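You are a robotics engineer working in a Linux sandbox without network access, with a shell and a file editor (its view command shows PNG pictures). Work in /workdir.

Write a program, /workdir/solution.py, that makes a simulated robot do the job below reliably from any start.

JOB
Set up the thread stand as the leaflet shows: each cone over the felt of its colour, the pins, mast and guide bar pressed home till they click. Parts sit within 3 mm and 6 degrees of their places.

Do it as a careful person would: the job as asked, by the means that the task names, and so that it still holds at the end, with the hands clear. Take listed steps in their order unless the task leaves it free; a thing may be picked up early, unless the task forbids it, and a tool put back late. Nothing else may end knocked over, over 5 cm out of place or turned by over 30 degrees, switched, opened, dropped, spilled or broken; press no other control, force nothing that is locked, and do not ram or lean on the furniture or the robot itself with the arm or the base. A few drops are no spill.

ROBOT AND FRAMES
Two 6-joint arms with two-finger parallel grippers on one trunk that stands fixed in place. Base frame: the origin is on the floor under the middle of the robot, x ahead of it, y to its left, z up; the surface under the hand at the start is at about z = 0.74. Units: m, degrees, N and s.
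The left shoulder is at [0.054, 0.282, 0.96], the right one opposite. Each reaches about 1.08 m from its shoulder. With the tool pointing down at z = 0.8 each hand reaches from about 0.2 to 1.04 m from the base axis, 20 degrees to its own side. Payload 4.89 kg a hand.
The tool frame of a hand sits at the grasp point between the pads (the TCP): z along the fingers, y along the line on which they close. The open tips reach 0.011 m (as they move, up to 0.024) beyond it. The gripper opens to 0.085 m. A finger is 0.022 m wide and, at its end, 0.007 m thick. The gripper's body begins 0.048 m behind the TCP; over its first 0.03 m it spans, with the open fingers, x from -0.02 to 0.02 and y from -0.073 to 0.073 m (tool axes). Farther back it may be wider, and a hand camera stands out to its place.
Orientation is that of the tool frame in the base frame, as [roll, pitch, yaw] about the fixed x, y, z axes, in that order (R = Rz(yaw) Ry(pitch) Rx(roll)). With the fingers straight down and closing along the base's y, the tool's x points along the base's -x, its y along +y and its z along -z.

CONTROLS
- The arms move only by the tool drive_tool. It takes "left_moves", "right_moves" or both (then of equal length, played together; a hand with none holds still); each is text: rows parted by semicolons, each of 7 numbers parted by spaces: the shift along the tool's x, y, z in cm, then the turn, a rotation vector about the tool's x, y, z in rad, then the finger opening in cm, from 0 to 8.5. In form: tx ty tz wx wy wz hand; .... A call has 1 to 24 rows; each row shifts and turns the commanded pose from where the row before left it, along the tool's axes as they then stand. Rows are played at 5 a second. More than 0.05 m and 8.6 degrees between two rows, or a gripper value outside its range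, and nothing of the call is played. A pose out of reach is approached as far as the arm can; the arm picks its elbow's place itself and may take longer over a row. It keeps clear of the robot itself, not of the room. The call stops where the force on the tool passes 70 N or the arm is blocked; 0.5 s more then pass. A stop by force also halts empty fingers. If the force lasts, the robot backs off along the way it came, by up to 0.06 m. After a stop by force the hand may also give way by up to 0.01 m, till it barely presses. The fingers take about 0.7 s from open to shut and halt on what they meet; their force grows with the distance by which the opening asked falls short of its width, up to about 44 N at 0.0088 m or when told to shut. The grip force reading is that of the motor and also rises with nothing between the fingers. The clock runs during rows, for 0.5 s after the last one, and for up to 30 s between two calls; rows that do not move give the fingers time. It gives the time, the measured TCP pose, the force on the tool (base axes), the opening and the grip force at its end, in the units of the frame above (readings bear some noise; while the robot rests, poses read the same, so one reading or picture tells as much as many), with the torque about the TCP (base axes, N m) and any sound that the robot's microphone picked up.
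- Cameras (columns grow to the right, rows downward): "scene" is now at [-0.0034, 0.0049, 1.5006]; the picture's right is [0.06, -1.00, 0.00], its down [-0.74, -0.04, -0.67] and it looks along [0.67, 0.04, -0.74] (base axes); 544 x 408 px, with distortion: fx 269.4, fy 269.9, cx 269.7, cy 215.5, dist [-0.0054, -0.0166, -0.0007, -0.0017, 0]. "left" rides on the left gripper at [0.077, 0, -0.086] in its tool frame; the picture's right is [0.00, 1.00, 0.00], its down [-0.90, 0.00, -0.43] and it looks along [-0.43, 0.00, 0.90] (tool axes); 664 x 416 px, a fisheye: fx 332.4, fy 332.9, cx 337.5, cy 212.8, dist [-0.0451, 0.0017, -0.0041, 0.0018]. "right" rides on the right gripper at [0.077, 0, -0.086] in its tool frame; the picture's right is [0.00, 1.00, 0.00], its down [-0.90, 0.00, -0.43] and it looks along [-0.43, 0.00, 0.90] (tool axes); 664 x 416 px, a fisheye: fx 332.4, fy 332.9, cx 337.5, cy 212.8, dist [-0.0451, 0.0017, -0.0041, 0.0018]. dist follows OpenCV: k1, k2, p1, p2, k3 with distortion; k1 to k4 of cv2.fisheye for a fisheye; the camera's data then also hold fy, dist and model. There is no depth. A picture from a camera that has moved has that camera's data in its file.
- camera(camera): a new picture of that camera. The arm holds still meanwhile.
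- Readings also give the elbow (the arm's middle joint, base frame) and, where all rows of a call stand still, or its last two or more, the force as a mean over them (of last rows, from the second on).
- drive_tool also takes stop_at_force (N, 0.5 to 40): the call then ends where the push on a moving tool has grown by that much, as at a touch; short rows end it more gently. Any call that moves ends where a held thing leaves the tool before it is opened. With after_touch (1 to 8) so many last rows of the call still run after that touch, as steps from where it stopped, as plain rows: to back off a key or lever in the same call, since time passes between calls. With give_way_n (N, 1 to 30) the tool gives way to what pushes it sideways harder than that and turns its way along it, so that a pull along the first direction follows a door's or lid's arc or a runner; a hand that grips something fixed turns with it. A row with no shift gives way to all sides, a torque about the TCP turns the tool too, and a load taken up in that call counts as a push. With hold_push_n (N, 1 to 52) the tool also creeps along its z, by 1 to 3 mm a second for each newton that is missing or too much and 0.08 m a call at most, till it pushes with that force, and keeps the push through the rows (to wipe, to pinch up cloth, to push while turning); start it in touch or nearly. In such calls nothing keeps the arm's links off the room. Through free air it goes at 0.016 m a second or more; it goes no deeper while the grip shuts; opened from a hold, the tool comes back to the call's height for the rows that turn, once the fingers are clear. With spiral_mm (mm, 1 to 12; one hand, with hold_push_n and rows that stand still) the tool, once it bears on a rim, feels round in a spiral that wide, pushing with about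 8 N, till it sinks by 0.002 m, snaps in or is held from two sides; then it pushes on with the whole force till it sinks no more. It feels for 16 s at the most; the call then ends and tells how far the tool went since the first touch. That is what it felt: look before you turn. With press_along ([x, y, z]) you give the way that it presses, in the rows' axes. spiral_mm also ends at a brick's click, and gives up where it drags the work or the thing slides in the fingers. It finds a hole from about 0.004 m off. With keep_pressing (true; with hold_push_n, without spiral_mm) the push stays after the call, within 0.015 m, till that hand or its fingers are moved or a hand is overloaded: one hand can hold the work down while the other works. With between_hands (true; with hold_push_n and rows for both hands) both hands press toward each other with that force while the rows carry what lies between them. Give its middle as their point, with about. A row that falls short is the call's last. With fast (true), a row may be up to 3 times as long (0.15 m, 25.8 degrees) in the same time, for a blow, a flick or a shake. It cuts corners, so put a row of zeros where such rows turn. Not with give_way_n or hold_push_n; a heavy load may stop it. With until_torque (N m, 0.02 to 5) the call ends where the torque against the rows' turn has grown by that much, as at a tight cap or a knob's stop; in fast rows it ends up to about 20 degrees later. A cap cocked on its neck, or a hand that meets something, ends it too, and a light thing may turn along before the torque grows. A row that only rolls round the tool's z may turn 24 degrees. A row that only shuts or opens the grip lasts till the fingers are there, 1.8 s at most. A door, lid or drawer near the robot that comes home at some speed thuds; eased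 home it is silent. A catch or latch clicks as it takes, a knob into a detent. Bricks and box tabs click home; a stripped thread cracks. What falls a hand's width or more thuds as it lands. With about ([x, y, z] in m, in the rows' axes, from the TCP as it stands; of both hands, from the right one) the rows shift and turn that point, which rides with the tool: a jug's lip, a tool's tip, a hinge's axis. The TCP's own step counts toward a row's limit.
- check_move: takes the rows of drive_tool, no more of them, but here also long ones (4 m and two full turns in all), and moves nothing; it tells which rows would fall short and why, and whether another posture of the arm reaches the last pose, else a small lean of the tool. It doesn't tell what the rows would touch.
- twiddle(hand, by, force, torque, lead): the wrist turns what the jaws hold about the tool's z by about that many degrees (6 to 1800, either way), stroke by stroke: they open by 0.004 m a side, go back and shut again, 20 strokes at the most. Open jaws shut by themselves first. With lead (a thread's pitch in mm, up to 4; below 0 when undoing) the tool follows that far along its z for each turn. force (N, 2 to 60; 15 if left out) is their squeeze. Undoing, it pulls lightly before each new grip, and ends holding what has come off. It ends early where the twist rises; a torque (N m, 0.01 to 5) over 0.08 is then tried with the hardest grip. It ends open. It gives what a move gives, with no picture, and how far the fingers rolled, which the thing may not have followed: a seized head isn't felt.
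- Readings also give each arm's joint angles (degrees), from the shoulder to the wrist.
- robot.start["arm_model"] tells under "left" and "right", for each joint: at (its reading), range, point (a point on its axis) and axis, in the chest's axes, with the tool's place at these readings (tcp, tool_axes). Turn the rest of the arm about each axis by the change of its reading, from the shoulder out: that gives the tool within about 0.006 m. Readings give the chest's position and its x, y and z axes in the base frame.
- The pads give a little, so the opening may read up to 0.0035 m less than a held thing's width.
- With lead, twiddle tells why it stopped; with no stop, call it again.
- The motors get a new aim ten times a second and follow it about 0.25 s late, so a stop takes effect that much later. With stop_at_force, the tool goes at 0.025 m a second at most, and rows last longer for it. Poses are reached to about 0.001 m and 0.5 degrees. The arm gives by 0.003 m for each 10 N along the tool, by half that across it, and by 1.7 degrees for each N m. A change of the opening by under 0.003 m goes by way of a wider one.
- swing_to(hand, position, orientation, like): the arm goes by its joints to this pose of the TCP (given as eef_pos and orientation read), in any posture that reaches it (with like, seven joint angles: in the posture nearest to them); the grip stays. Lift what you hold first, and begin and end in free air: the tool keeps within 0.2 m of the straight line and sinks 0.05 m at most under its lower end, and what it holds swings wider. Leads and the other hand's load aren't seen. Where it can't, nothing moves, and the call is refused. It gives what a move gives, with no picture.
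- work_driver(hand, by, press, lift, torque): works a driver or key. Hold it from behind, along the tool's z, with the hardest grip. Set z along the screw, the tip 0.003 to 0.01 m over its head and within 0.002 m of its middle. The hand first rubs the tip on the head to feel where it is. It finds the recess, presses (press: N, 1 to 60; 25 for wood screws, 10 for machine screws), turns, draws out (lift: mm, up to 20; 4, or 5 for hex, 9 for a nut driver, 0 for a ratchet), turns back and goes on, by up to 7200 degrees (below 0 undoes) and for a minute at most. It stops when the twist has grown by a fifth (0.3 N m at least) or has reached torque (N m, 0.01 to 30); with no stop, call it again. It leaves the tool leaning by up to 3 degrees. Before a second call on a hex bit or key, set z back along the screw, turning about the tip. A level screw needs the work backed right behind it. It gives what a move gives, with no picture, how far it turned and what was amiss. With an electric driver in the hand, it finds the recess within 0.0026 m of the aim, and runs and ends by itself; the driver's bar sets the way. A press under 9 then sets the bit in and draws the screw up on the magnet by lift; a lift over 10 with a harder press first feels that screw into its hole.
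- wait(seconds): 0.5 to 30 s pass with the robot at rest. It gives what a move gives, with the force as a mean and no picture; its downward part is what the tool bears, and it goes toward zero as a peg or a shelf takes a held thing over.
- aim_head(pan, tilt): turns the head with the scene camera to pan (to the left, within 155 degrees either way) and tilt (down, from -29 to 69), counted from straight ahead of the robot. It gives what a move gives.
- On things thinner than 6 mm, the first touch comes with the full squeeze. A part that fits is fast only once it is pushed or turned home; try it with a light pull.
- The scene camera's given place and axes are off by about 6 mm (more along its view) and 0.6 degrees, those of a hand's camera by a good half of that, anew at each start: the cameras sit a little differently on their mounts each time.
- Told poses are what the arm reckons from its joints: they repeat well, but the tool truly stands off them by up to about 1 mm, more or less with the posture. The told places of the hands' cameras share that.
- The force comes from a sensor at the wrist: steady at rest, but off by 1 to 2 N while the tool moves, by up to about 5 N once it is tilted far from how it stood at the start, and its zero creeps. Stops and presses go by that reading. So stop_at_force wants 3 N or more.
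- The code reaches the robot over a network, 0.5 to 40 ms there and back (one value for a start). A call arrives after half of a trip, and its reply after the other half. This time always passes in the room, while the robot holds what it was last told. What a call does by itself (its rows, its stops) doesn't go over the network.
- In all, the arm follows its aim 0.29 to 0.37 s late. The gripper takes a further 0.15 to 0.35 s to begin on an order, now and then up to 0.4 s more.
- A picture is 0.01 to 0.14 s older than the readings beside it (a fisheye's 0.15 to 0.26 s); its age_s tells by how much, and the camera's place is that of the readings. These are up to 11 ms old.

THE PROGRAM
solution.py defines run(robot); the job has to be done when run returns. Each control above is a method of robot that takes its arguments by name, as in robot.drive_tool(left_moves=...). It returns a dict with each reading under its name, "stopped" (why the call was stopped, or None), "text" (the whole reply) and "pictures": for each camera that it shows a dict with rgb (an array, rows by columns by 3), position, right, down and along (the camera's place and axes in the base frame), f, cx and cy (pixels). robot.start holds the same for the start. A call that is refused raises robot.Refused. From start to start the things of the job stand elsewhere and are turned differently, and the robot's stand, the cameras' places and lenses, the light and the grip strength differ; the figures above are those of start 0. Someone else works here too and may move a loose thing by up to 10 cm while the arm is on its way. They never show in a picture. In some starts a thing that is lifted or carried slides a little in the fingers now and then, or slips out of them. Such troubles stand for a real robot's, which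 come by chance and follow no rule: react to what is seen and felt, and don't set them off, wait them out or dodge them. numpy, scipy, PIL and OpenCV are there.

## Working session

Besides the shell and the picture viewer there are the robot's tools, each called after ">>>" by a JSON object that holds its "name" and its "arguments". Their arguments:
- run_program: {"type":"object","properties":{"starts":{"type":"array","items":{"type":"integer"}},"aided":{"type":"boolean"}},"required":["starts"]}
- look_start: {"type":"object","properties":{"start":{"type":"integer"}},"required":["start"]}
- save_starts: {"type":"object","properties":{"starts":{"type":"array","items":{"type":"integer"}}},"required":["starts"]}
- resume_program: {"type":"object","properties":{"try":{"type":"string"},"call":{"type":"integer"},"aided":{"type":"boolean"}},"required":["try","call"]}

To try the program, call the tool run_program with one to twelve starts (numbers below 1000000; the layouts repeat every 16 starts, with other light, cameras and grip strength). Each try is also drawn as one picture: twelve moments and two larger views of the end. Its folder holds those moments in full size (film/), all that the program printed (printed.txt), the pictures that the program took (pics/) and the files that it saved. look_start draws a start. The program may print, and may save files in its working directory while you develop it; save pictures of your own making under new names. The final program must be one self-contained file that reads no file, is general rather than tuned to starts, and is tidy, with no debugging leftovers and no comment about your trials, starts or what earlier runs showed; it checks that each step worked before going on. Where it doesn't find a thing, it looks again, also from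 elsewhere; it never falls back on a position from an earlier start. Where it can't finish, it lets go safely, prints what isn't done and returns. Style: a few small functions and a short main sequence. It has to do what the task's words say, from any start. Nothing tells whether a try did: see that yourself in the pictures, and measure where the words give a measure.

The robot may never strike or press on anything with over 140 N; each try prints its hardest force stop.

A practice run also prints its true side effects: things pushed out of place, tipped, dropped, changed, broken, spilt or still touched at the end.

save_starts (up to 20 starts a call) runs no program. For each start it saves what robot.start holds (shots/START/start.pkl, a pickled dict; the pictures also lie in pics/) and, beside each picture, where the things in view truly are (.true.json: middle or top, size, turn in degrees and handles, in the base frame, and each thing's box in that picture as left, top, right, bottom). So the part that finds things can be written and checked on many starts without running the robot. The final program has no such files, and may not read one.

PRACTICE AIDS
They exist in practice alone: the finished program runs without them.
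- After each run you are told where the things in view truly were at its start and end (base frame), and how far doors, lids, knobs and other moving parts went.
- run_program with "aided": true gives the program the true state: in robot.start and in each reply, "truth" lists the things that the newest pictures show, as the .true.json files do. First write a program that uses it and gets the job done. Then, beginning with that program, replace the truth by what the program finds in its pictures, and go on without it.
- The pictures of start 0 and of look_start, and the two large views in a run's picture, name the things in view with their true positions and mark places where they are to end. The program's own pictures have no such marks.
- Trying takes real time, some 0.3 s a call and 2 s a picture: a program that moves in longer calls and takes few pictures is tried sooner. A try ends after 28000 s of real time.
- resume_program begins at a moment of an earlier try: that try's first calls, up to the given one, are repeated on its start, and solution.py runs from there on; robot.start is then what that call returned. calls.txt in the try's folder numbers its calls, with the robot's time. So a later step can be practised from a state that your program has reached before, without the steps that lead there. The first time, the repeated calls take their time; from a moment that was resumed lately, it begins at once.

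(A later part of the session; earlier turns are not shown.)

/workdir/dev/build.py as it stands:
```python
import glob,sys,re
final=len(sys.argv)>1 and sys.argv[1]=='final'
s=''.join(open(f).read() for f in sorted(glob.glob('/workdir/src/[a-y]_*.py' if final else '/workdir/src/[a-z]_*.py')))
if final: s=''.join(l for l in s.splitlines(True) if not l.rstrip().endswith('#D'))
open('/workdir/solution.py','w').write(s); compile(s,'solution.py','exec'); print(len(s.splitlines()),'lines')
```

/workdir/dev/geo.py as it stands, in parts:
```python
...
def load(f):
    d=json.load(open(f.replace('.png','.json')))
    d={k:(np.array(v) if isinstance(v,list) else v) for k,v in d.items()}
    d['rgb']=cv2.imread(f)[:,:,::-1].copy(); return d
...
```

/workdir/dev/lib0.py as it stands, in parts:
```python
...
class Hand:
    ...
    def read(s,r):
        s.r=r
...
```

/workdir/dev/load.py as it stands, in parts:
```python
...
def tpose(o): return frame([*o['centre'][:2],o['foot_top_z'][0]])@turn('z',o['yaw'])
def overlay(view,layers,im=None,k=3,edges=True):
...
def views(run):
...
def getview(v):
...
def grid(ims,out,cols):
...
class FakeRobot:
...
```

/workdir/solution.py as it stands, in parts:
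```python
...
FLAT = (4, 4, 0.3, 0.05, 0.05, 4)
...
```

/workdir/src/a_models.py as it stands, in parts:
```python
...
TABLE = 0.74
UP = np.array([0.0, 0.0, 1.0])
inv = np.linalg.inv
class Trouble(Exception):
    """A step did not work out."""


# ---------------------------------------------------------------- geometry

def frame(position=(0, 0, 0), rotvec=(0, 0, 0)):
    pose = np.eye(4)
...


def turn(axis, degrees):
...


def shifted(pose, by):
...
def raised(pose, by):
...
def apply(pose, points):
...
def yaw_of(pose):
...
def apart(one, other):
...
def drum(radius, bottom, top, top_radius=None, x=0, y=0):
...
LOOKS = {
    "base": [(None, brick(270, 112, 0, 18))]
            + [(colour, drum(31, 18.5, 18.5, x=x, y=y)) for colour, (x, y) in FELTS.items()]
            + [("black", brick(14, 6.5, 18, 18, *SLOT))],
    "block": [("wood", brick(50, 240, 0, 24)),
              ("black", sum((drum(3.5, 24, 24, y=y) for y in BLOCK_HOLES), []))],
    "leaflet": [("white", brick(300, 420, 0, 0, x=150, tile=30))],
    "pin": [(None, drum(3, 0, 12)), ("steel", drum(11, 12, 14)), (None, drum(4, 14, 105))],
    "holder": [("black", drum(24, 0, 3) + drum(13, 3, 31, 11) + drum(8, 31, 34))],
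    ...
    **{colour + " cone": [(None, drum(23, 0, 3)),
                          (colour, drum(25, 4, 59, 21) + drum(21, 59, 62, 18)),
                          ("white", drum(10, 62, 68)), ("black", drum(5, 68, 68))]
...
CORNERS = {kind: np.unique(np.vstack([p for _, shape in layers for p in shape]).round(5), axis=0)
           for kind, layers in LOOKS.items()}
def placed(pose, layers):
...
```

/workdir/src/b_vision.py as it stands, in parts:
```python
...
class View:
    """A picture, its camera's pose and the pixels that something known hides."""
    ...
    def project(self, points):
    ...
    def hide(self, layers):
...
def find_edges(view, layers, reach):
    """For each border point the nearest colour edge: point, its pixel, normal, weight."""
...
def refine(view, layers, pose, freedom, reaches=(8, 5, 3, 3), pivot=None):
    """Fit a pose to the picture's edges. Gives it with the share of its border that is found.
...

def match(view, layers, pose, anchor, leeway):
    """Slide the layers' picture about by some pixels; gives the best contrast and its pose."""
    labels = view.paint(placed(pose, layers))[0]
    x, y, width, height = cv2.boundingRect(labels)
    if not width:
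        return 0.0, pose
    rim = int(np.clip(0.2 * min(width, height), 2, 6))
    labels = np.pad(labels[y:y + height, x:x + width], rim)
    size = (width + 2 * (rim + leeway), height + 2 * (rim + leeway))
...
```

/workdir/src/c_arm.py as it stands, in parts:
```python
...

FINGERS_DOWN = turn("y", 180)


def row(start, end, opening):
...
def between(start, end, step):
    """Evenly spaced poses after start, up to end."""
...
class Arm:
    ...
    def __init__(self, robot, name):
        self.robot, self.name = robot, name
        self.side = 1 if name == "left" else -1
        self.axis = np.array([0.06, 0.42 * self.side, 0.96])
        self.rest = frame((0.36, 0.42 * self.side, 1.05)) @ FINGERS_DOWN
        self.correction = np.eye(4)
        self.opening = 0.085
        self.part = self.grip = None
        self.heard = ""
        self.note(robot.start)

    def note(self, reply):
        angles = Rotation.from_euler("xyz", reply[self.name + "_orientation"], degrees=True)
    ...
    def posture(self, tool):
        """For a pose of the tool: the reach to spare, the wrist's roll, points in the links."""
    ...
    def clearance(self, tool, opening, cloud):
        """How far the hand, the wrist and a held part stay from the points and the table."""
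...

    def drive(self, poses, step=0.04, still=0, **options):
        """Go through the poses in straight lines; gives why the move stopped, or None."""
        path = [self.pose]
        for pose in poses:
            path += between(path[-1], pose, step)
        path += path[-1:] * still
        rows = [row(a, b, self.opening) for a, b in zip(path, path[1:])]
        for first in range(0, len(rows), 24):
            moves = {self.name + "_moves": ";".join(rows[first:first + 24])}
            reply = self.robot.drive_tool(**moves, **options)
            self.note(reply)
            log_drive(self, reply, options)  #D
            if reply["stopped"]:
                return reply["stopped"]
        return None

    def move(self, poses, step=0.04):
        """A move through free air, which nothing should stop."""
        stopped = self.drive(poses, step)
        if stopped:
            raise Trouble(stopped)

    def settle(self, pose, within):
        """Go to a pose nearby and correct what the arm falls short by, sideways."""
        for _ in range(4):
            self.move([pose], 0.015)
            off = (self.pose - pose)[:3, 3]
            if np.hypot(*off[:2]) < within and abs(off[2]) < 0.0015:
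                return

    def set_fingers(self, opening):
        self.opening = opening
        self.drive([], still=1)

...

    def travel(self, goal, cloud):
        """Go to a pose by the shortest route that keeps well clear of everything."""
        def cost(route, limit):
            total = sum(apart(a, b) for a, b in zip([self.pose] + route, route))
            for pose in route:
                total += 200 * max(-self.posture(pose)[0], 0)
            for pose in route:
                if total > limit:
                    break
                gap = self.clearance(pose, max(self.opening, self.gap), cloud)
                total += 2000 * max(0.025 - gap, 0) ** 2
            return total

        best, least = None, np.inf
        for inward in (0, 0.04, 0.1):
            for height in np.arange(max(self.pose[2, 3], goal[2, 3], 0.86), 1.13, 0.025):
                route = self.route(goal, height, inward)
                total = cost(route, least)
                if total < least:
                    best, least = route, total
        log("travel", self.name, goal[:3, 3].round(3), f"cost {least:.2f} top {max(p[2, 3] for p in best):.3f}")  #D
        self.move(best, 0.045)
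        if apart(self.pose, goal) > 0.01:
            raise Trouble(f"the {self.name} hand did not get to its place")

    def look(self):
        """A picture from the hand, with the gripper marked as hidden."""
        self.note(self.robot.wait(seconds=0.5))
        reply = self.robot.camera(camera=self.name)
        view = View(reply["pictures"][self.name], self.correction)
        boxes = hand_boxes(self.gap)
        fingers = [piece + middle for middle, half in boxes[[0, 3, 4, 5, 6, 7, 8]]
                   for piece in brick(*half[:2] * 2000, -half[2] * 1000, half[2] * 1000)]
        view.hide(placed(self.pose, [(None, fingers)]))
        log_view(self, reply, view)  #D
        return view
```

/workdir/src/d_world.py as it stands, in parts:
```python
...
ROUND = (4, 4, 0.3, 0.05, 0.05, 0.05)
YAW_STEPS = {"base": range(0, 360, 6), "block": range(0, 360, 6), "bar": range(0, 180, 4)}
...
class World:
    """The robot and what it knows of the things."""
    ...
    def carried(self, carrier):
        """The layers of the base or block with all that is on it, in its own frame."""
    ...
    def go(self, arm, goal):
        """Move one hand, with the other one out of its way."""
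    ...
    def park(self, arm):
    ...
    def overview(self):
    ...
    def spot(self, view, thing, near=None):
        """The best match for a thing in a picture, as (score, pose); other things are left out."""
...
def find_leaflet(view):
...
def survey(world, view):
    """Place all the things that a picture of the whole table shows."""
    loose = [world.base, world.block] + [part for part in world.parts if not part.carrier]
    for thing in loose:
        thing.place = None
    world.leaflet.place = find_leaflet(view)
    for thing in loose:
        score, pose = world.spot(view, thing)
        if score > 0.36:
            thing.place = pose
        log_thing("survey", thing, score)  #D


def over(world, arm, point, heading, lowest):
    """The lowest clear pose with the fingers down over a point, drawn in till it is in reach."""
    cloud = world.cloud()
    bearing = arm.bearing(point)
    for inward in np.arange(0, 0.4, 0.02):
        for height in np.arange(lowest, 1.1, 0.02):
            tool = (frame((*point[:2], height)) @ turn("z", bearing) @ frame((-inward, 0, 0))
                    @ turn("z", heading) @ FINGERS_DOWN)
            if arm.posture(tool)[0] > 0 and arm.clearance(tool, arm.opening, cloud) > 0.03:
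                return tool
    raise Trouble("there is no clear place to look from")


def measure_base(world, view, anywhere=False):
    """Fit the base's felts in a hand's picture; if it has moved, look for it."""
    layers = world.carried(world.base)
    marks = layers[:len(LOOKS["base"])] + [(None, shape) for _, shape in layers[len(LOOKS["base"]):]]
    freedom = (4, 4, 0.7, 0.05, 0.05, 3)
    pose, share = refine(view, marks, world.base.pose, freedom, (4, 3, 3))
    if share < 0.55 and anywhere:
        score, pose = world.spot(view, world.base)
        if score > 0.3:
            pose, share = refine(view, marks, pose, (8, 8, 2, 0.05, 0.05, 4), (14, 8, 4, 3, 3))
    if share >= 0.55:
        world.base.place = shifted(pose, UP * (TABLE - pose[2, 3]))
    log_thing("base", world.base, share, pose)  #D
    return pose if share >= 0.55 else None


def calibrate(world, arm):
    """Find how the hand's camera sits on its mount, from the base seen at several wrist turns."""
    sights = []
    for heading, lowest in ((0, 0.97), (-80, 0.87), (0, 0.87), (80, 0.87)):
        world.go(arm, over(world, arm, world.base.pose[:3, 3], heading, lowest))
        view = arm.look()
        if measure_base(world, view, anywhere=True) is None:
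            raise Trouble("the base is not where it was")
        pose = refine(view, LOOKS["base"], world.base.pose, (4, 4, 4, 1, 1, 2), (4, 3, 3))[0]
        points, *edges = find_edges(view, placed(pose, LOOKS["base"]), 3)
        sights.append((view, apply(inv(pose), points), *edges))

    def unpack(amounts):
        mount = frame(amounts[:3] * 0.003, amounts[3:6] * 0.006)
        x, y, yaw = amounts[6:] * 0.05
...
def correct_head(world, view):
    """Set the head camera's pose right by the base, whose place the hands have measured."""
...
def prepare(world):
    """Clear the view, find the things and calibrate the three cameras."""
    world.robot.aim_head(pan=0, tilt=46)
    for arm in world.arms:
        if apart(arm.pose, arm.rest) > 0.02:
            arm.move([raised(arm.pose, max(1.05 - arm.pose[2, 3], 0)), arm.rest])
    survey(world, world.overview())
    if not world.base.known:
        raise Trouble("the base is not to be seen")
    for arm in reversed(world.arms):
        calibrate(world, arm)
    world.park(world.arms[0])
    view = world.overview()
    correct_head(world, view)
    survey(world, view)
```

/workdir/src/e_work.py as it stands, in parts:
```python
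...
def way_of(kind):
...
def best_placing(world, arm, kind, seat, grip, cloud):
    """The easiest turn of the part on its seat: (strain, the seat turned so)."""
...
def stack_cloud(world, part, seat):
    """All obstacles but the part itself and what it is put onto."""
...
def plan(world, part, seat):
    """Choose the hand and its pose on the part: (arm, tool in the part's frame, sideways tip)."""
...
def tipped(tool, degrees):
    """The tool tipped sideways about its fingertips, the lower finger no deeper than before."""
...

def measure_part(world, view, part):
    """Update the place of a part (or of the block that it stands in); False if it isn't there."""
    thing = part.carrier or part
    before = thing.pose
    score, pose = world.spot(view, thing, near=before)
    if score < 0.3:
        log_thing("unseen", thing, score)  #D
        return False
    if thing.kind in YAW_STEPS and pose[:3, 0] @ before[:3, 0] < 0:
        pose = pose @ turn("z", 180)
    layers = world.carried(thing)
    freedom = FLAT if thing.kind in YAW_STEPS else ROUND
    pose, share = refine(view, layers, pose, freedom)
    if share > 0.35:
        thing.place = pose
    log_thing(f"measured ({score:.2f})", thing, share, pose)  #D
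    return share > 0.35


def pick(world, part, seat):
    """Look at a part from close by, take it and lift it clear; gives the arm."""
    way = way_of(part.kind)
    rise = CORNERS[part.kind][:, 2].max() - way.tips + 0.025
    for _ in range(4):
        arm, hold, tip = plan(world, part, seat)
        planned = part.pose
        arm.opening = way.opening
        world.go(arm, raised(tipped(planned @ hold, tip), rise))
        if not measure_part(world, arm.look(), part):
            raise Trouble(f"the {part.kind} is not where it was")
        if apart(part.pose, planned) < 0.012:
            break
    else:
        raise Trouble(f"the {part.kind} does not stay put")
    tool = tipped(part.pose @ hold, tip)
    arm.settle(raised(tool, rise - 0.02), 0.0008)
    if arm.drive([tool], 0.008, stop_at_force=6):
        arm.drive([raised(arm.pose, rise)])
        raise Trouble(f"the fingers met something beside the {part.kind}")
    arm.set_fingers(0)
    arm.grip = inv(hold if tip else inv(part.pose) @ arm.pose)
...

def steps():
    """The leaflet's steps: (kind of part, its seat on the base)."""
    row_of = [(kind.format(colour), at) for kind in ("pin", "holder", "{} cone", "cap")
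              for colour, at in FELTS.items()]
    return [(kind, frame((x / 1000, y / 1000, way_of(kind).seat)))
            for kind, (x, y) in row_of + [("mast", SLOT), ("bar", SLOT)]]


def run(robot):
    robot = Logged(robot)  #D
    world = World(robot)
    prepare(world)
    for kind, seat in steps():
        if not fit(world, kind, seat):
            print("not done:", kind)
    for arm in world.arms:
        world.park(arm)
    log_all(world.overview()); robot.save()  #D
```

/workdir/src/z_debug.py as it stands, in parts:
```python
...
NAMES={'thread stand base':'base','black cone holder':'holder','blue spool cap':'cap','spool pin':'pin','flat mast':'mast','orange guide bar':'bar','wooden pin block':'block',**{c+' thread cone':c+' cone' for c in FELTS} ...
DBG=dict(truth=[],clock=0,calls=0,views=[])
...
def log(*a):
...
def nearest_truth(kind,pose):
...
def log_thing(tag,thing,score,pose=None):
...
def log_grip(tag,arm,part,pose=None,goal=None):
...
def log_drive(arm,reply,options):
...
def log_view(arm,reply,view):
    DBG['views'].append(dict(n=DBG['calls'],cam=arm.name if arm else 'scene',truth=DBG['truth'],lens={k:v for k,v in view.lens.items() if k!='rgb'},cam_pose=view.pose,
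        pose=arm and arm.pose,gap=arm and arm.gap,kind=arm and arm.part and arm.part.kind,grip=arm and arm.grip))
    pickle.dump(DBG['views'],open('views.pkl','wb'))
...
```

```bash
cd /workdir && cat > /tmp/t.py <<'E'
exec(open('/workdir/dev/load.py').read())
for run in ('005_start0','005_start1','005_start2'):
  V=views(run); L=open(f'runs/{run}/log.txt').read().splitlines()
  ns=[int(l[1:].split()[0]) for l in L if 'measured' in l and ' block ' in l]
  r=FakeRobot(int(run[-1])); w=World(r); w.leaflet.place=find_leaflet(View(r.start['pictures']['scene']))
  for n in ns:
    v=V[n]; view=getview(v); DBG['truth']=v['truth']
    o=[o for o in v['truth'] if o['name']=='wooden pin block'][0]; B=tpose(o)
    w=World(r); w.leaflet.place=find_leaflet(View(r.start['pictures']['scene']))
    w.block.place=B
    keep=[]
    for p in w.parts:
        if p.carrier:
            t,e=nearest_truth(p.kind,p.pose)
            if t is None or np.linalg.norm(e)>8: p.carrier=None; p.place=None
            else: keep.append(p)
    w.block.place=shifted(B,(0.05,0.03,0))
    t=time.time(); sc,pose=w.spot(view,w.block,near=B); t=time.time()-t
    e0=(pose-B)[:2,3]*1000
    pose,share=refine(view,w.carried(w.block),pose,FLAT)
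    w.block.place=pose
    s=f"{run[-1]} {n} {sc:.2f} {t:.1f}s e0 {e0.round(1)} -> {((pose-B)[:2,3]*1000).round(1)} yaw {yaw_of(pose)-o['yaw']:.1f} {share:.2f}"
    for p in keep:
        P,sh=refine(view,LOOKS[p.kind],p.pose,(2,2,.3,.05,.05,.05),(4,3,3))
        s+=f" | {p.kind} {sh:.2f} {((P-p.pose)[:2,3]*1000).round(1)}"
    print(s)
E
python3 /tmp/t.py
```

```text
0 34 0.32 7.1s e0 [-50.3  13.7] -> [-51.4  12.5] yaw -0.6 0.52 | pin 0.00 [0. 0.] | pin 0.88 [-0.4  0. ] | pin 1.00 [ 1.2 -0.2] | mast 0.00 [0. 0.]
0 37 0.27 7.7s e0 [11.2 -0.1] -> [ 2.7 -1.8] yaw -0.5 0.71 | pin 1.00 [-1.6  0.6] | pin 1.00 [0.1 0.4] | pin 0.00 [0. 0.] | mast 0.00 [0. 0.]
0 40 0.24 7.2s e0 [15.3 -0.4] -> [ 6.5 -2.8] yaw -0.5 0.50 | pin 0.18 [-1.   0.8] | pin 1.00 [-3.5  1.3] | pin 0.00 [0. 0.] | mast 0.00 [0. 0.]
0 58 0.51 10.4s e0 [2.1 0. ] -> [ 0.5 -1.1] yaw -0.2 0.76 | pin 0.98 [0.2 0.2] | pin 1.00 [1.4 0.1] | mast 0.00 [0. 0.]
0 80 0.47 10.1s e0 [ 1.6 -2.3] -> [ 0.7 -1.6] yaw -0.0 0.64 | pin 1.00 [0.3 0.2] | mast 0.91 [ 0.9 -0.2]
0 83 0.35 10.0s e0 [ 41.9 -10.3] -> [ 39.5 -11.1] yaw 179.9 0.37 | pin 0.63 [0.  0.2] | mast 0.00 [0. 0.]
0 86 0.35 8.5s e0 [ 41.5 -10.2] -> [ 39.4 -11.2] yaw 180.0 0.37 | pin 0.65 [0.1 0.2] | mast 0.00 [0. 0.]
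0 89 0.35 9.3s e0 [41.5 -9.6] -> [ 39.5 -11.2] yaw 179.9 0.37 | pin 0.56 [0.1 0.2] | mast 0.00 [0. 0.]
0 287 0.44 5.8s e0 [36.4 -9.5] -> [ 38.8 -11. ] yaw 180.0 0.39 | pin 0.88 [0.3 0.2] | mast 0.00 [0. 0.]
0 290 0.45 8.3s e0 [39.  -8.7] -> [ 38.9 -11.1] yaw 179.9 0.43 | pin 1.00 [0.4 0.2] | mast 0.00 [0. 0.]
0 293 0.44 7.2s e0 [38.1 -8.5] -> [ 38.7 -10.9] yaw 180.0 0.43 | pin 1.00 [0.6 0.2] | mast 0.00 [0. 0.]
0 296 0.44 7.8s e0 [38.2 -8.6] -> [ 38.6 -11. ] yaw 179.9 0.44 | pin 1.00 [0.6 0.2] | mast 0.00 [0. 0.]
1 34 0.45 6.5s e0 [ 6.1 -2. ] -> [-1.3 -2.5] yaw -0.6 0.76 | pin 0.86 [-0. -0.] | pin 0.75 [0.8 0.1] | pin 0.73 [ 1.6 -0.1] | mast 0.85 [ 1.3 -0.1]
1 55 0.56 8.3s e0 [-0.  -2.2] -> [-1.5 -2.3] yaw -0.5 0.88 | pin 0.93 [ 0.1 -0. ] | pin 0.83 [0.7 0.1] | mast 0.82 [1.1 0.2]
1 97 0.55 10.7s e0 [-0.4 -1.1] -> [-1.5 -1.8] yaw -0.4 0.93 | pin 1.00 [1.2 0.2] | mast 0.98 [ 0.7 -0. ]
1 296 0.62 2.7s e0 [21.9  2.4] -> [26.1  2.4] yaw 179.5 0.69 | mast 0.00 [0. 0.]
1 299 0.63 2.3s e0 [34.5  4.5] -> [32.4  3.6] yaw 179.5 0.66 | mast 0.00 [0. 0.]
1 302 0.66 3.0s e0 [23.5  3.1] -> [23.9  2.4] yaw 179.6 0.73 | mast 0.00 [0. 0.]
1 310 0.66 2.6s e0 [13.9  2.5] -> [14.1  1. ] yaw 179.6 0.75 | mast 0.00 [0. 0.]
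2 34 0.19 6.3s e0 [12.   5.3] -> [10.   2.2] yaw -0.2 0.44 | pin 0.00 [0. 0.] | pin 0.00 [0. 0.] | pin 0.00 [0. 0.] | mast 0.00 [0. 0.]
2 118 0.56 9.9s e0 [-0.5  2.3] -> [-0.9  1.7] yaw 0.2 0.92 | pin 0.98 [-0.   0.2] | pin 1.00 [1.4 0.7] | mast 0.00 [0. 0.]
2 140 0.51 9.9s e0 [2.2 1.2] -> [0.2 1.8] yaw -0.6 0.93 | pin 0.93 [0.5 0.1] | mast 0.91 [ 0.9 -0.1]
2 143 0.44 7.9s e0 [41.   5.9] -> [39.7  5.2] yaw 179.4 0.71 | pin 0.95 [0.  0.1] | mast 0.00 [0. 0.]
2 151 0.38 9.1s e0 [41.2  5.9] -> [39.9  5.2] yaw 179.4 0.61 | pin 0.88 [0.1 0.2] | mast 0.00 [0. 0.]
2 159 0.39 8.2s e0 [41.5  6. ] -> [39.9  5.3] yaw 179.4 0.64 | pin 0.91 [0.  0.2] | mast 0.00 [0. 0.]
2 167 0.38 7.7s e0 [41.5  6. ] -> [39.7  5.3] yaw 179.4 0.63 | pin 0.88 [0.1 0.2] | mast 0.00 [0. 0.]
2 175 0.39 6.9s e0 [41.8  5.8] -> [39.7  5.3] yaw 179.4 0.63 | pin 0.86 [0.1 0.2] | mast 0.00 [0. 0.]
2 183 0.38 6.6s e0 [41.5  5.8] -> [39.9  5.2] yaw 179.4 0.63 | pin 0.90 [0.  0.2] | mast 0.00 [0. 0.]
2 383 0.58 3.7s e0 [38.5  6.5] -> [39.8  6.1] yaw 179.4 0.66 | pin 0.94 [0.  0.2] | mast 0.00 [0. 0.]
2 386 0.55 5.6s e0 [40.   6.6] -> [39.9  5.9] yaw 179.4 0.67 | pin 1.00 [-0.2  0.1] | mast 0.00 [0. 0.]
2 389 0.60 4.5s e0 [38.3  6.2] -> [39.8  6. ] yaw 179.3 0.69 | pin 0.97 [0.2 0.3] | mast 0.00 [0. 0.]
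2 392 0.60 4.2s e0 [38.4  5.8] -> [39.7  5.9] yaw 179.4 0.71 | pin 0.97 [0.1 0.2] | mast 0.00 [0. 0.]
```

```bash
cd /workdir && cat > /tmp/t.py <<'E'
exec(open('/workdir/dev/load.py').read())
ims=[]
for run,ns in (('005_start0',(178,219,103,237,309)),('005_start1',(409,))):
  V=views(run)
  for n in ns:
    v=V[n]; view=getview(v); kind=v['kind']
    pose,share=refine(view,LOOKS[kind],v['pose']@v['grip'],(1,0.5,1,0.1,1,0.3),(10,6,3,3),v['pose']@frame((0,0,0.012)))
    k=2
    im=overlay(view,placed(pose,LOOKS[kind]),k=k)
    ims.append(im[130*k:400*k,225*k:450*k] if kind!='bar' else cv2.resize(im[100*k:400*k,50*k:620*k],None,fx=.39,fy=.39,interpolation=cv2.INTER_AREA))
grid(ims,'/tmp/a.png',3)
E
python3 /tmp/t.py
```

```text
(no output)
```

View /tmp/a.png

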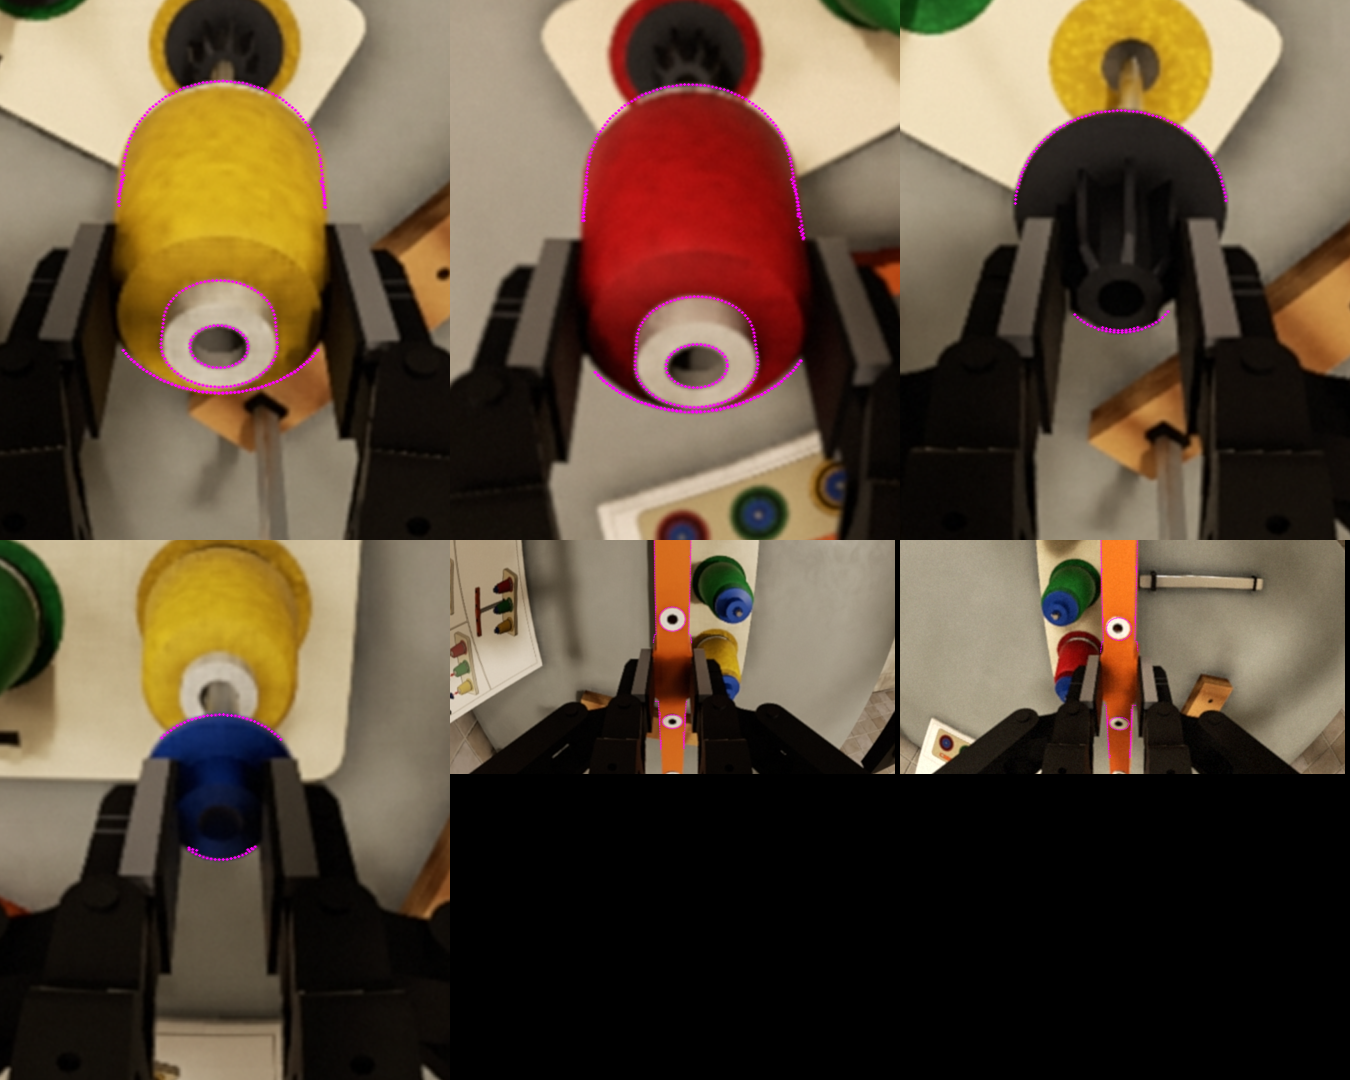

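```bash
cd /workdir && cat > /tmp/t.py <<'E'
exec(open('/workdir/dev/load.py').read())
data=[]
for run in ('005_start0','005_start1','005_start2'):
  V=views(run); L=open(f'runs/{run}/log.txt').read().splitlines()
  for l in L:
    if 'cone' in l and ('in hand' in l or 'measured' in l):
        v=V[int(l[1:].split()[0])]; c=l.split(' cone')[0].split()[-1]; DBG['truth']=v['truth']
        o=[o for o in v['truth'] if o['name']==c+' thread cone'][0]
        data.append((getview(v),c,v['pose']@v['grip'] if v['kind'] else tpose(o),bool(v['kind'])))
print(o)
def ev(p):
    r0,z0,r1,z1,r2,z2,rc,rh=p; sh=[];rot=[]
    for view,c,pose,held in data:
        layers=[(None, drum(23, 0, 3)),(c, drum(r0, z0, z1, r1) + drum(r1, z1, z2, r2)),("white", drum(rc, z2, 68)), ("black", drum(rh, 68, 68))]
        P,s=refine(view,layers,pose,(2,2,.5,.1,.3,.1),(5,3))
        pts,e,nr,w=find_edges(view,placed(P,layers),3); m=((view.project(pts)-e)*nr).sum(1)
        sh.append(np.mean(w*np.exp(-m**2/2)))
    return np.mean(sh)
p=np.array([25,4,21,59,18,62,10,5.]); best=ev(p); print(best)
for it in range(3):
    for i in range(8):
        for d in (-1,1):
            while True:
                q=p.copy(); q[i]+=d*(0.5 if i in(0,2,4,6,7) else 1); s=ev(q)
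                if s>best+0.001: best,p=s,q
                else: break
    print(p,best)
E
timeout 550 python3 /tmp/t.py
```

```text
{'name': 'red thread cone', 'centre': [0.67, 0.013, 0.9], 'size': [0.051, 0.051, 0.068], 'yaw': -101.0, 'tilt': 0, 'foot_top_z': [0.866, 0.934]}
0.6283520384343004
[26.   8.  20.5 58.  17.  62.  10.   5. ] 0.8802576501746511
[26.   8.  20.5 58.  17.  62.  10.   5. ] 0.8802576501746511
[26.   8.  20.5 58.  17.  62.  10.   5. ] 0.8802576501746511
```

```bash
cd /workdir && python3 - <<'E'
p='src/a_models.py'; s=open(p).read()
s=s.replace("(colour, drum(25, 4, 59, 21) + drum(21, 59, 62, 18))","(colour, drum(25.7, 7.5, 58, 20.5) + drum(20.5, 58, 62, 17))")
s=s.replace('("steel", drum(11, 12, 14)), (None, drum(4, 14, 105))','("steel", drum(11, 12, 14.5)), (None, drum(4, 14.5, 105))')
s=s.replace('''    """A step did not work out."""
''','''    """A step did not work out."""


class Dropped(Trouble):
    """The held part has left the fingers."""
''')
open(p,'w').write(s)

p='src/c_arm.py'; s=open(p).read()
s=s.replace('''        self.heard = ""
        self.note(robot.start)
''','''        self.heard = ""
        self.note(robot.start)
        self.aim = self.pose
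''')
i=s.index("    def drive("); j=s.index("    def set_fingers")
s=s[:i]+'''    def drive(self, poses, step=0.04, still=0, **options):
        """Go through the poses in straight lines; gives why the move stopped, or None."""
        path = [self.aim]
        for pose in poses:
            path += between(path[-1], pose, step)
        path += path[-1:] * still
        rows = [row(a, b, self.opening) for a, b in zip(path, path[1:])]
        for first in range(0, len(rows), 24):
            moves = {self.name + "_moves": ";".join(rows[first:first + 24])}
            reply = self.robot.drive_tool(**moves, **options)
            self.note(reply)
            log_drive(self, reply, options)  #D
            if reply["stopped"]:
                break
        short = (path[-1] - self.pose)[:3, 3]
        arrived = not reply["stopped"] and np.linalg.norm(short) < 0.0015
        self.aim = shifted(self.pose, short * 0.7 * arrived)
        self.check_hold()
        return reply["stopped"]

    def check_hold(self):
        if self.part and self.gap < 0.003:
            raise Dropped(f"the {self.part.kind} slipped out of the fingers")

    def move(self, poses, step=0.04):
        """A move through free air, which nothing should stop."""
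        stopped = self.drive(poses, step)
        if stopped:
            raise Trouble(stopped)

'''+s[j:]
s=s.replace('''        best, least = None, np.inf
        for inward in (0, 0.04, 0.1):
            for height in np.arange(max(self.pose[2, 3], goal[2, 3], 0.86), 1.13, 0.025):
''','''        best, least = None, np.inf
        lowest = max(self.pose[2, 3], goal[2, 3])
        if apart(self.pose, goal) > 0.04:
            lowest = max(lowest, OVER_LOOSE_PARTS + self.overhang())
        for inward in (0, 0.04, 0.1):
            for height in np.arange(lowest, max(lowest + 0.01, 1.13), 0.025):
''')
s=s.replace('''    def travel(self''','''    def overhang(self):
        """How far the fingers or the held part reach from the TCP along the fingers."""
        if not self.part:
            return 0.024
        return max(apply(self.grip, CORNERS[self.part.kind])[:, 2].max(), 0.024)

    def travel(self''')
s=s.replace('FINGERS_DOWN = turn("y", 180)\n','FINGERS_DOWN = turn("y", 180)\nOVER_LOOSE_PARTS = TABLE + 0.08\n')
s=s.replace('''        self.note(self.robot.wait(seconds=0.5))
''','''        self.note(self.robot.wait(seconds=0.5))
        self.check_hold()
''')
open(p,'w').write(s)

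p='src/d_world.py'; s=open(p).read()
i=s.index("def over("); j=s.index("def calibrate")
s=s[:i]+'''def over(world, arm, point, heading, lowest):
    """The lowest clear pose with the fingers down over a point, drawn in till it is in reach."""
    cloud = world.cloud()
    bearing = arm.bearing(point)
    for inward in np.arange(0, 0.4, 0.02):
        for height in np.arange(lowest, 1.1, 0.02):
            tool = (frame((*point[:2], height)) @ turn("z", bearing) @ frame((-inward, 0, 0))
                    @ turn("z", heading) @ FINGERS_DOWN)
            if arm.posture(tool)[0] > 0 and arm.clearance(tool, arm.opening, cloud) > 0.03:
                return tool
    raise Trouble("there is no clear place to look from")


def measure_carrier(world, view, thing, anywhere=False):
    """Fit the base or the block in a hand's picture; gives its pose there, or None."""
    marks = LOOKS[thing.kind]
    marks = marks + [(None, shape) for _, shape in world.carried(thing)[len(marks):]]
    pose, share = refine(view, marks, thing.pose, (4, 4, 0.7, 0.05, 0.05, 3), (4, 3, 3))
    if share < 0.7 and anywhere:
        score, start = world.spot(view, thing)
        starts = [thing.pose] + [start] * int(score > 0.25)
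        pose, share = best_fit(view, marks, starts, (8, 8, 2, 0.05, 0.05, 4), (14, 8, 4, 3, 3))
    if share >= 0.6:
        thing.place = shifted(pose, UP * (TABLE - pose[2, 3]))
    log_thing("carrier", thing, share, pose)  #D
    return pose if share >= 0.6 else None


def inspect_carrier(world, arm, thing):
    """Measure the base or the block from high enough to see all of it."""
    for _ in range(3):
        point = thing.pose[:3, 3]
        crosswise = yaw_of(thing.pose) + 90 * (thing is world.base) - arm.bearing(point)
        world.go(arm, over(world, arm, point, (crosswise + 90) % 180 - 90, 0.98))
        if measure_carrier(world, arm.look(), thing, anywhere=True) is None:
            break
        if np.linalg.norm(thing.pose[:3, 3] - point) < 0.03:
            return
    raise Trouble(f"the {thing.kind} is not where it was")


'''+s[j:]
s=s.replace("measure_base(world, view, anywhere=True)","measure_carrier(world, view, world.base, anywhere=True)")
s=s.replace('''    world.park(world.arms[0])
    view = world.overview()
    correct_head(world, view)
    survey(world, view)
''','''    world.park(world.arms[0])
    view = world.overview()
    correct_head(world, view)
    survey(world, view)
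    inspect_carrier(world, world.arms[0], world.block)
''')
s=s.replace("if score > 0.36:","if score > 0.33:")
open(p,'w').write(s)

p='src/b_vision.py'; s=open(p).read()
s=s.replace('''def match(view''','''def best_fit(view, layers, poses, *details):
    """Refine each of the poses, the likeliest first, till one fits well; gives the best."""
    best = None, -1.0
    for pose in poses:
        best = max(best, refine(view, layers, pose, *details), key=lambda fit: fit[1])
        if best[1] > 0.8:
            break
    return best


def match(view''')
open(p,'w').write(s)

p='src/e_work.py'; s=open(p).read()
i=s.index("def measure_part("); j=s.index("def steps(")
s=s[:i]+'''def measure_part(world, view, part):
    """Update the place of a part from a close picture; False if it isn't there."""
    layers, before = LOOKS[part.kind], part.pose
    if part.carrier:
        pose, share = refine(view, layers, before, (2, 2, 0.3, 0.05, 0.05, 0.05), (5, 3, 3))
        if share > 0.6:
            part.place = inv(part.carrier.pose) @ pose
        log_thing("measured", part, share, pose)  #D
        return share > 0.6
    score, pose = world.spot(view, part, near=before)
    if score < 0.3:
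        log_thing("unseen", part, score)  #D
        return False
    if pose[:3, 0] @ before[:3, 0] < 0:
        pose = pose @ turn("z", 180)
    pose, share = refine(view, layers, pose, FLAT if part.kind in YAW_STEPS else ROUND)
    if share > 0.45:
        part.place = pose
    log_thing(f"measured ({score:.2f})", part, share, pose)  #D
    return share > 0.45


def pick(world, part, seat):
    """Look at a part from close by, take it and lift it clear; gives the arm."""
    way = way_of(part.kind)
    rise = CORNERS[part.kind][:, 2].max() - way.tips + 0.025
    for _ in range(4):
        arm, hold, tip = plan(world, part, seat)
        planned = part.pose
        arm.opening = way.opening
        world.go(arm, raised(tipped(planned @ hold, tip), rise))
        if not measure_part(world, arm.look(), part):
            if not part.carrier:
                raise Trouble(f"the {part.kind} is not where it was")
            inspect_carrier(world, arm, part.carrier)
        elif apart(part.pose, planned) < 0.012:
            break
    else:
        raise Trouble(f"the {part.kind} does not stay put")
    tool = tipped(part.pose @ hold, tip)
    arm.move([raised(tool, rise - 0.02)], 0.015)
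    if arm.drive([tool], 0.008, stop_at_force=6):
        arm.drive([raised(arm.pose, rise)])
        raise Trouble(f"the fingers met something beside the {part.kind}")
    arm.set_fingers(0)
    arm.grip = inv(hold if tip else inv(part.pose) @ arm.pose)
    log_grip("shut", arm, part)  #D
    if not way.width - 0.004 < arm.gap < way.width + 0.008:
        arm.set_fingers(way.opening)
        arm.drive([raised(arm.pose, rise)])
        raise Trouble(f"the fingers did not get the {part.kind}")
    arm.part, part.place, part.carrier = part, None, None
    arm.move([raised(arm.pose, 0.016)], 0.006)
    arm.move([raised(arm.pose, 0.02)], 0.02)
    return arm


def measure_grip(arm, view):
    """Update how the held part sits in the fingers."""
    layers, pivot = LOOKS[arm.part.kind], arm.pose @ frame((0, 0, 0.012))
    slides = sorted(((x, 0, z) for x in np.arange(-0.009, 0.01, 0.003) for z in (0, 0.005, 0.01)),
                    key=np.linalg.norm)
    poses = [arm.pose @ frame(slide) @ arm.grip for slide in slides]
    pose, share = best_fit(view, layers, poses, (2, 0.7, 0.5, 0.1, 0.4, 0.3), (6, 3, 3), pivot)
    log_grip(f"in hand {share:.2f}", arm, arm.part, pose)  #D
    if share > 0.45:
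        arm.grip = inv(arm.pose) @ pose
    view.hide(placed(pose, layers))


def align(world, arm, seat):
    """Bring the held part just over its seat, by pictures of both; gives the seat's pose."""
    way = way_of(arm.part.kind)
    for _ in range(4):
        part, arm.part = arm.part, None
        spun = best_placing(world, arm, part.kind, seat, arm.grip, stack_cloud(world, part, seat))[1]
        arm.part = part
        world.go(arm, raised(world.base.pose @ spun @ inv(arm.grip), way.stroke + 0.014))
        view = arm.look()
        measure_grip(arm, view)
        base = measure_carrier(world, view, world.base)
        if base is None:
            inspect_carrier(world, arm, world.base)
        elif np.linalg.norm((arm.pose @ arm.grip - base @ spun)[:2, 3]) < 0.008:
            return base @ spun
    raise Trouble("the base does not stay put")


def lower(arm, goal):
    """Lower the held part till it meets something; gives how far it then is above the goal."""
    left = (arm.pose @ arm.grip - goal)[2, 3]
    arm.drive([raised(arm.aim, -left - 0.008)], 0.005, stop_at_force=4)
    log_grip("lowered", arm, arm.part, goal=goal)  #D
    return (arm.pose @ arm.grip - goal)[2, 3]


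def press(arm, force):
    arm.drive([], still=8, hold_push_n=force, press_along=list(-arm.pose[2, :3]))


POKES = [(0, 0)] + [(r * np.cos(a), r * np.sin(a)) for r, n in ((0.0014, 6), (0.0028, 12))
                    for a in np.arange(n) * 2 * np.pi / n]


def insert(arm, goal):
    """Lower the part onto its seat, feeling for the hole if need be, and press it home."""
    kind = arm.part.kind
    way = way_of(kind)
    arm.heard = ""
    for poke in POKES:
        over_it = shifted(goal @ inv(arm.grip), (*poke, way.stroke + 0.004))
        arm.move([raised(arm.aim, max((over_it - arm.aim)[2, 3], 0)), over_it], 0.015)
        left = lower(arm, goal)
        if left < way.stroke - (0.003 if way.clicks else 0.008):
            break
    else:
        raise Trouble(f"the {kind} does not go in")
    if left < -0.006:
        raise Trouble(f"the {kind} has missed its seat")
    if way.clicks:
        for force in (25, 35):
            if "snap" not in arm.heard:
                press(arm, force)
                log_grip("pressed", arm, arm.part, goal=goal)  #D
        if "snap" not in arm.heard:
            raise Trouble(f"the {kind} did not click")


def release(world, arm, seat):
    part, way = arm.part, way_of(arm.part.kind)
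    arm.part, part.place, part.carrier = None, seat, world.base
    arm.set_fingers(way.opening)
    top = max(CORNERS[part.kind][:, 2].max(), 0 if way.clicks else way.stroke)
    arm.move([raised(arm.pose, top - way.tips + 0.025)], 0.02)
    view = arm.look()
    measure_carrier(world, view, world.base)
    pose, share = refine(view, LOOKS[part.kind], part.pose, (2, 2, 1, 0.05, 0.05, 2), (5, 3, 3))
    log_thing("seated", part, share, pose)  #D


def let_go(world, arm):
    if arm.part:
        arm.part = None
        arm.set_fingers(0.06)


def fit(world, kind, seat):
    part = max((p for p in world.parts if p.kind == kind and p.carrier is not world.base), key=lambda p: p.known)
    for _ in range(4):
        try:
            if not part.known:
                for arm in world.arms:
                    world.park(arm)
                score, pose = world.spot(world.overview(), part)
                if score < 0.36:
                    raise Trouble(f"the {kind} is not to be seen")
                part.place = pose
            arm = pick(world, part, seat)
            insert(arm, align(world, arm, seat))
            release(world, arm, seat)
            return True
        except Trouble as trouble:
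            print(f"{kind}: {trouble}")
            log("TROUBLE", kind, trouble)  #D
            for arm in world.arms:
                held = arm.part  #D
                let_go(world, arm)
                if held and not log_fall(world, arm, held): return False  #D
            if not part.carrier:
                part.place = None
    return False


'''+s[j:]
s=s.replace('''            print("not done:", kind)
''','''            print("not done:", kind)
            break
''')
open(p,'w').write(s)

p='src/z_debug.py'; s=open(p).read()
s+='''def log_fall(world,arm,part):
    at=arm.pose[:3,3].copy(); DBG['fallen']=part.kind
    world.robot.wait(seconds=2); arm.look()
    for a in world.arms: world.park(a)
    world.overview()
    T=[o for o in DBG['truth'] if NAMES.get(o['name'])==part.kind and all(np.linalg.norm(p.pose[:2,3]-o['centre'][:2])>0.012 for p in world.parts if p.kind==part.kind and p.known)]
    log('FALL',part.kind,'hand at',at,T)
    c=np.array(T[0]['centre']) if T else at
    if T and T[0]['tilt']<4 and T[0]['foot_top_z'][0]<0.742: return True
    arm.opening=0.085
    for h,z in ((0,1.0),(70,0.92),(-70,0.92)):
        try: world.go(arm,over(world,arm,c,h,z)); arm.look()
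        except Trouble as t: log(t)
    DBG['fallen']=None
    return False
'''
s=s.replace("kind=arm and arm.part and arm.part.kind,","kind=arm and arm.part and arm.part.kind,fallen=DBG.get('fallen'),")
open(p,'w').write(s)
E
python3 dev/build.py; python3 -m pyflakes solution.py 2>/dev/null | head; grep -n "settle\|measure_base" solution.py
```

```text
1139 lines
```

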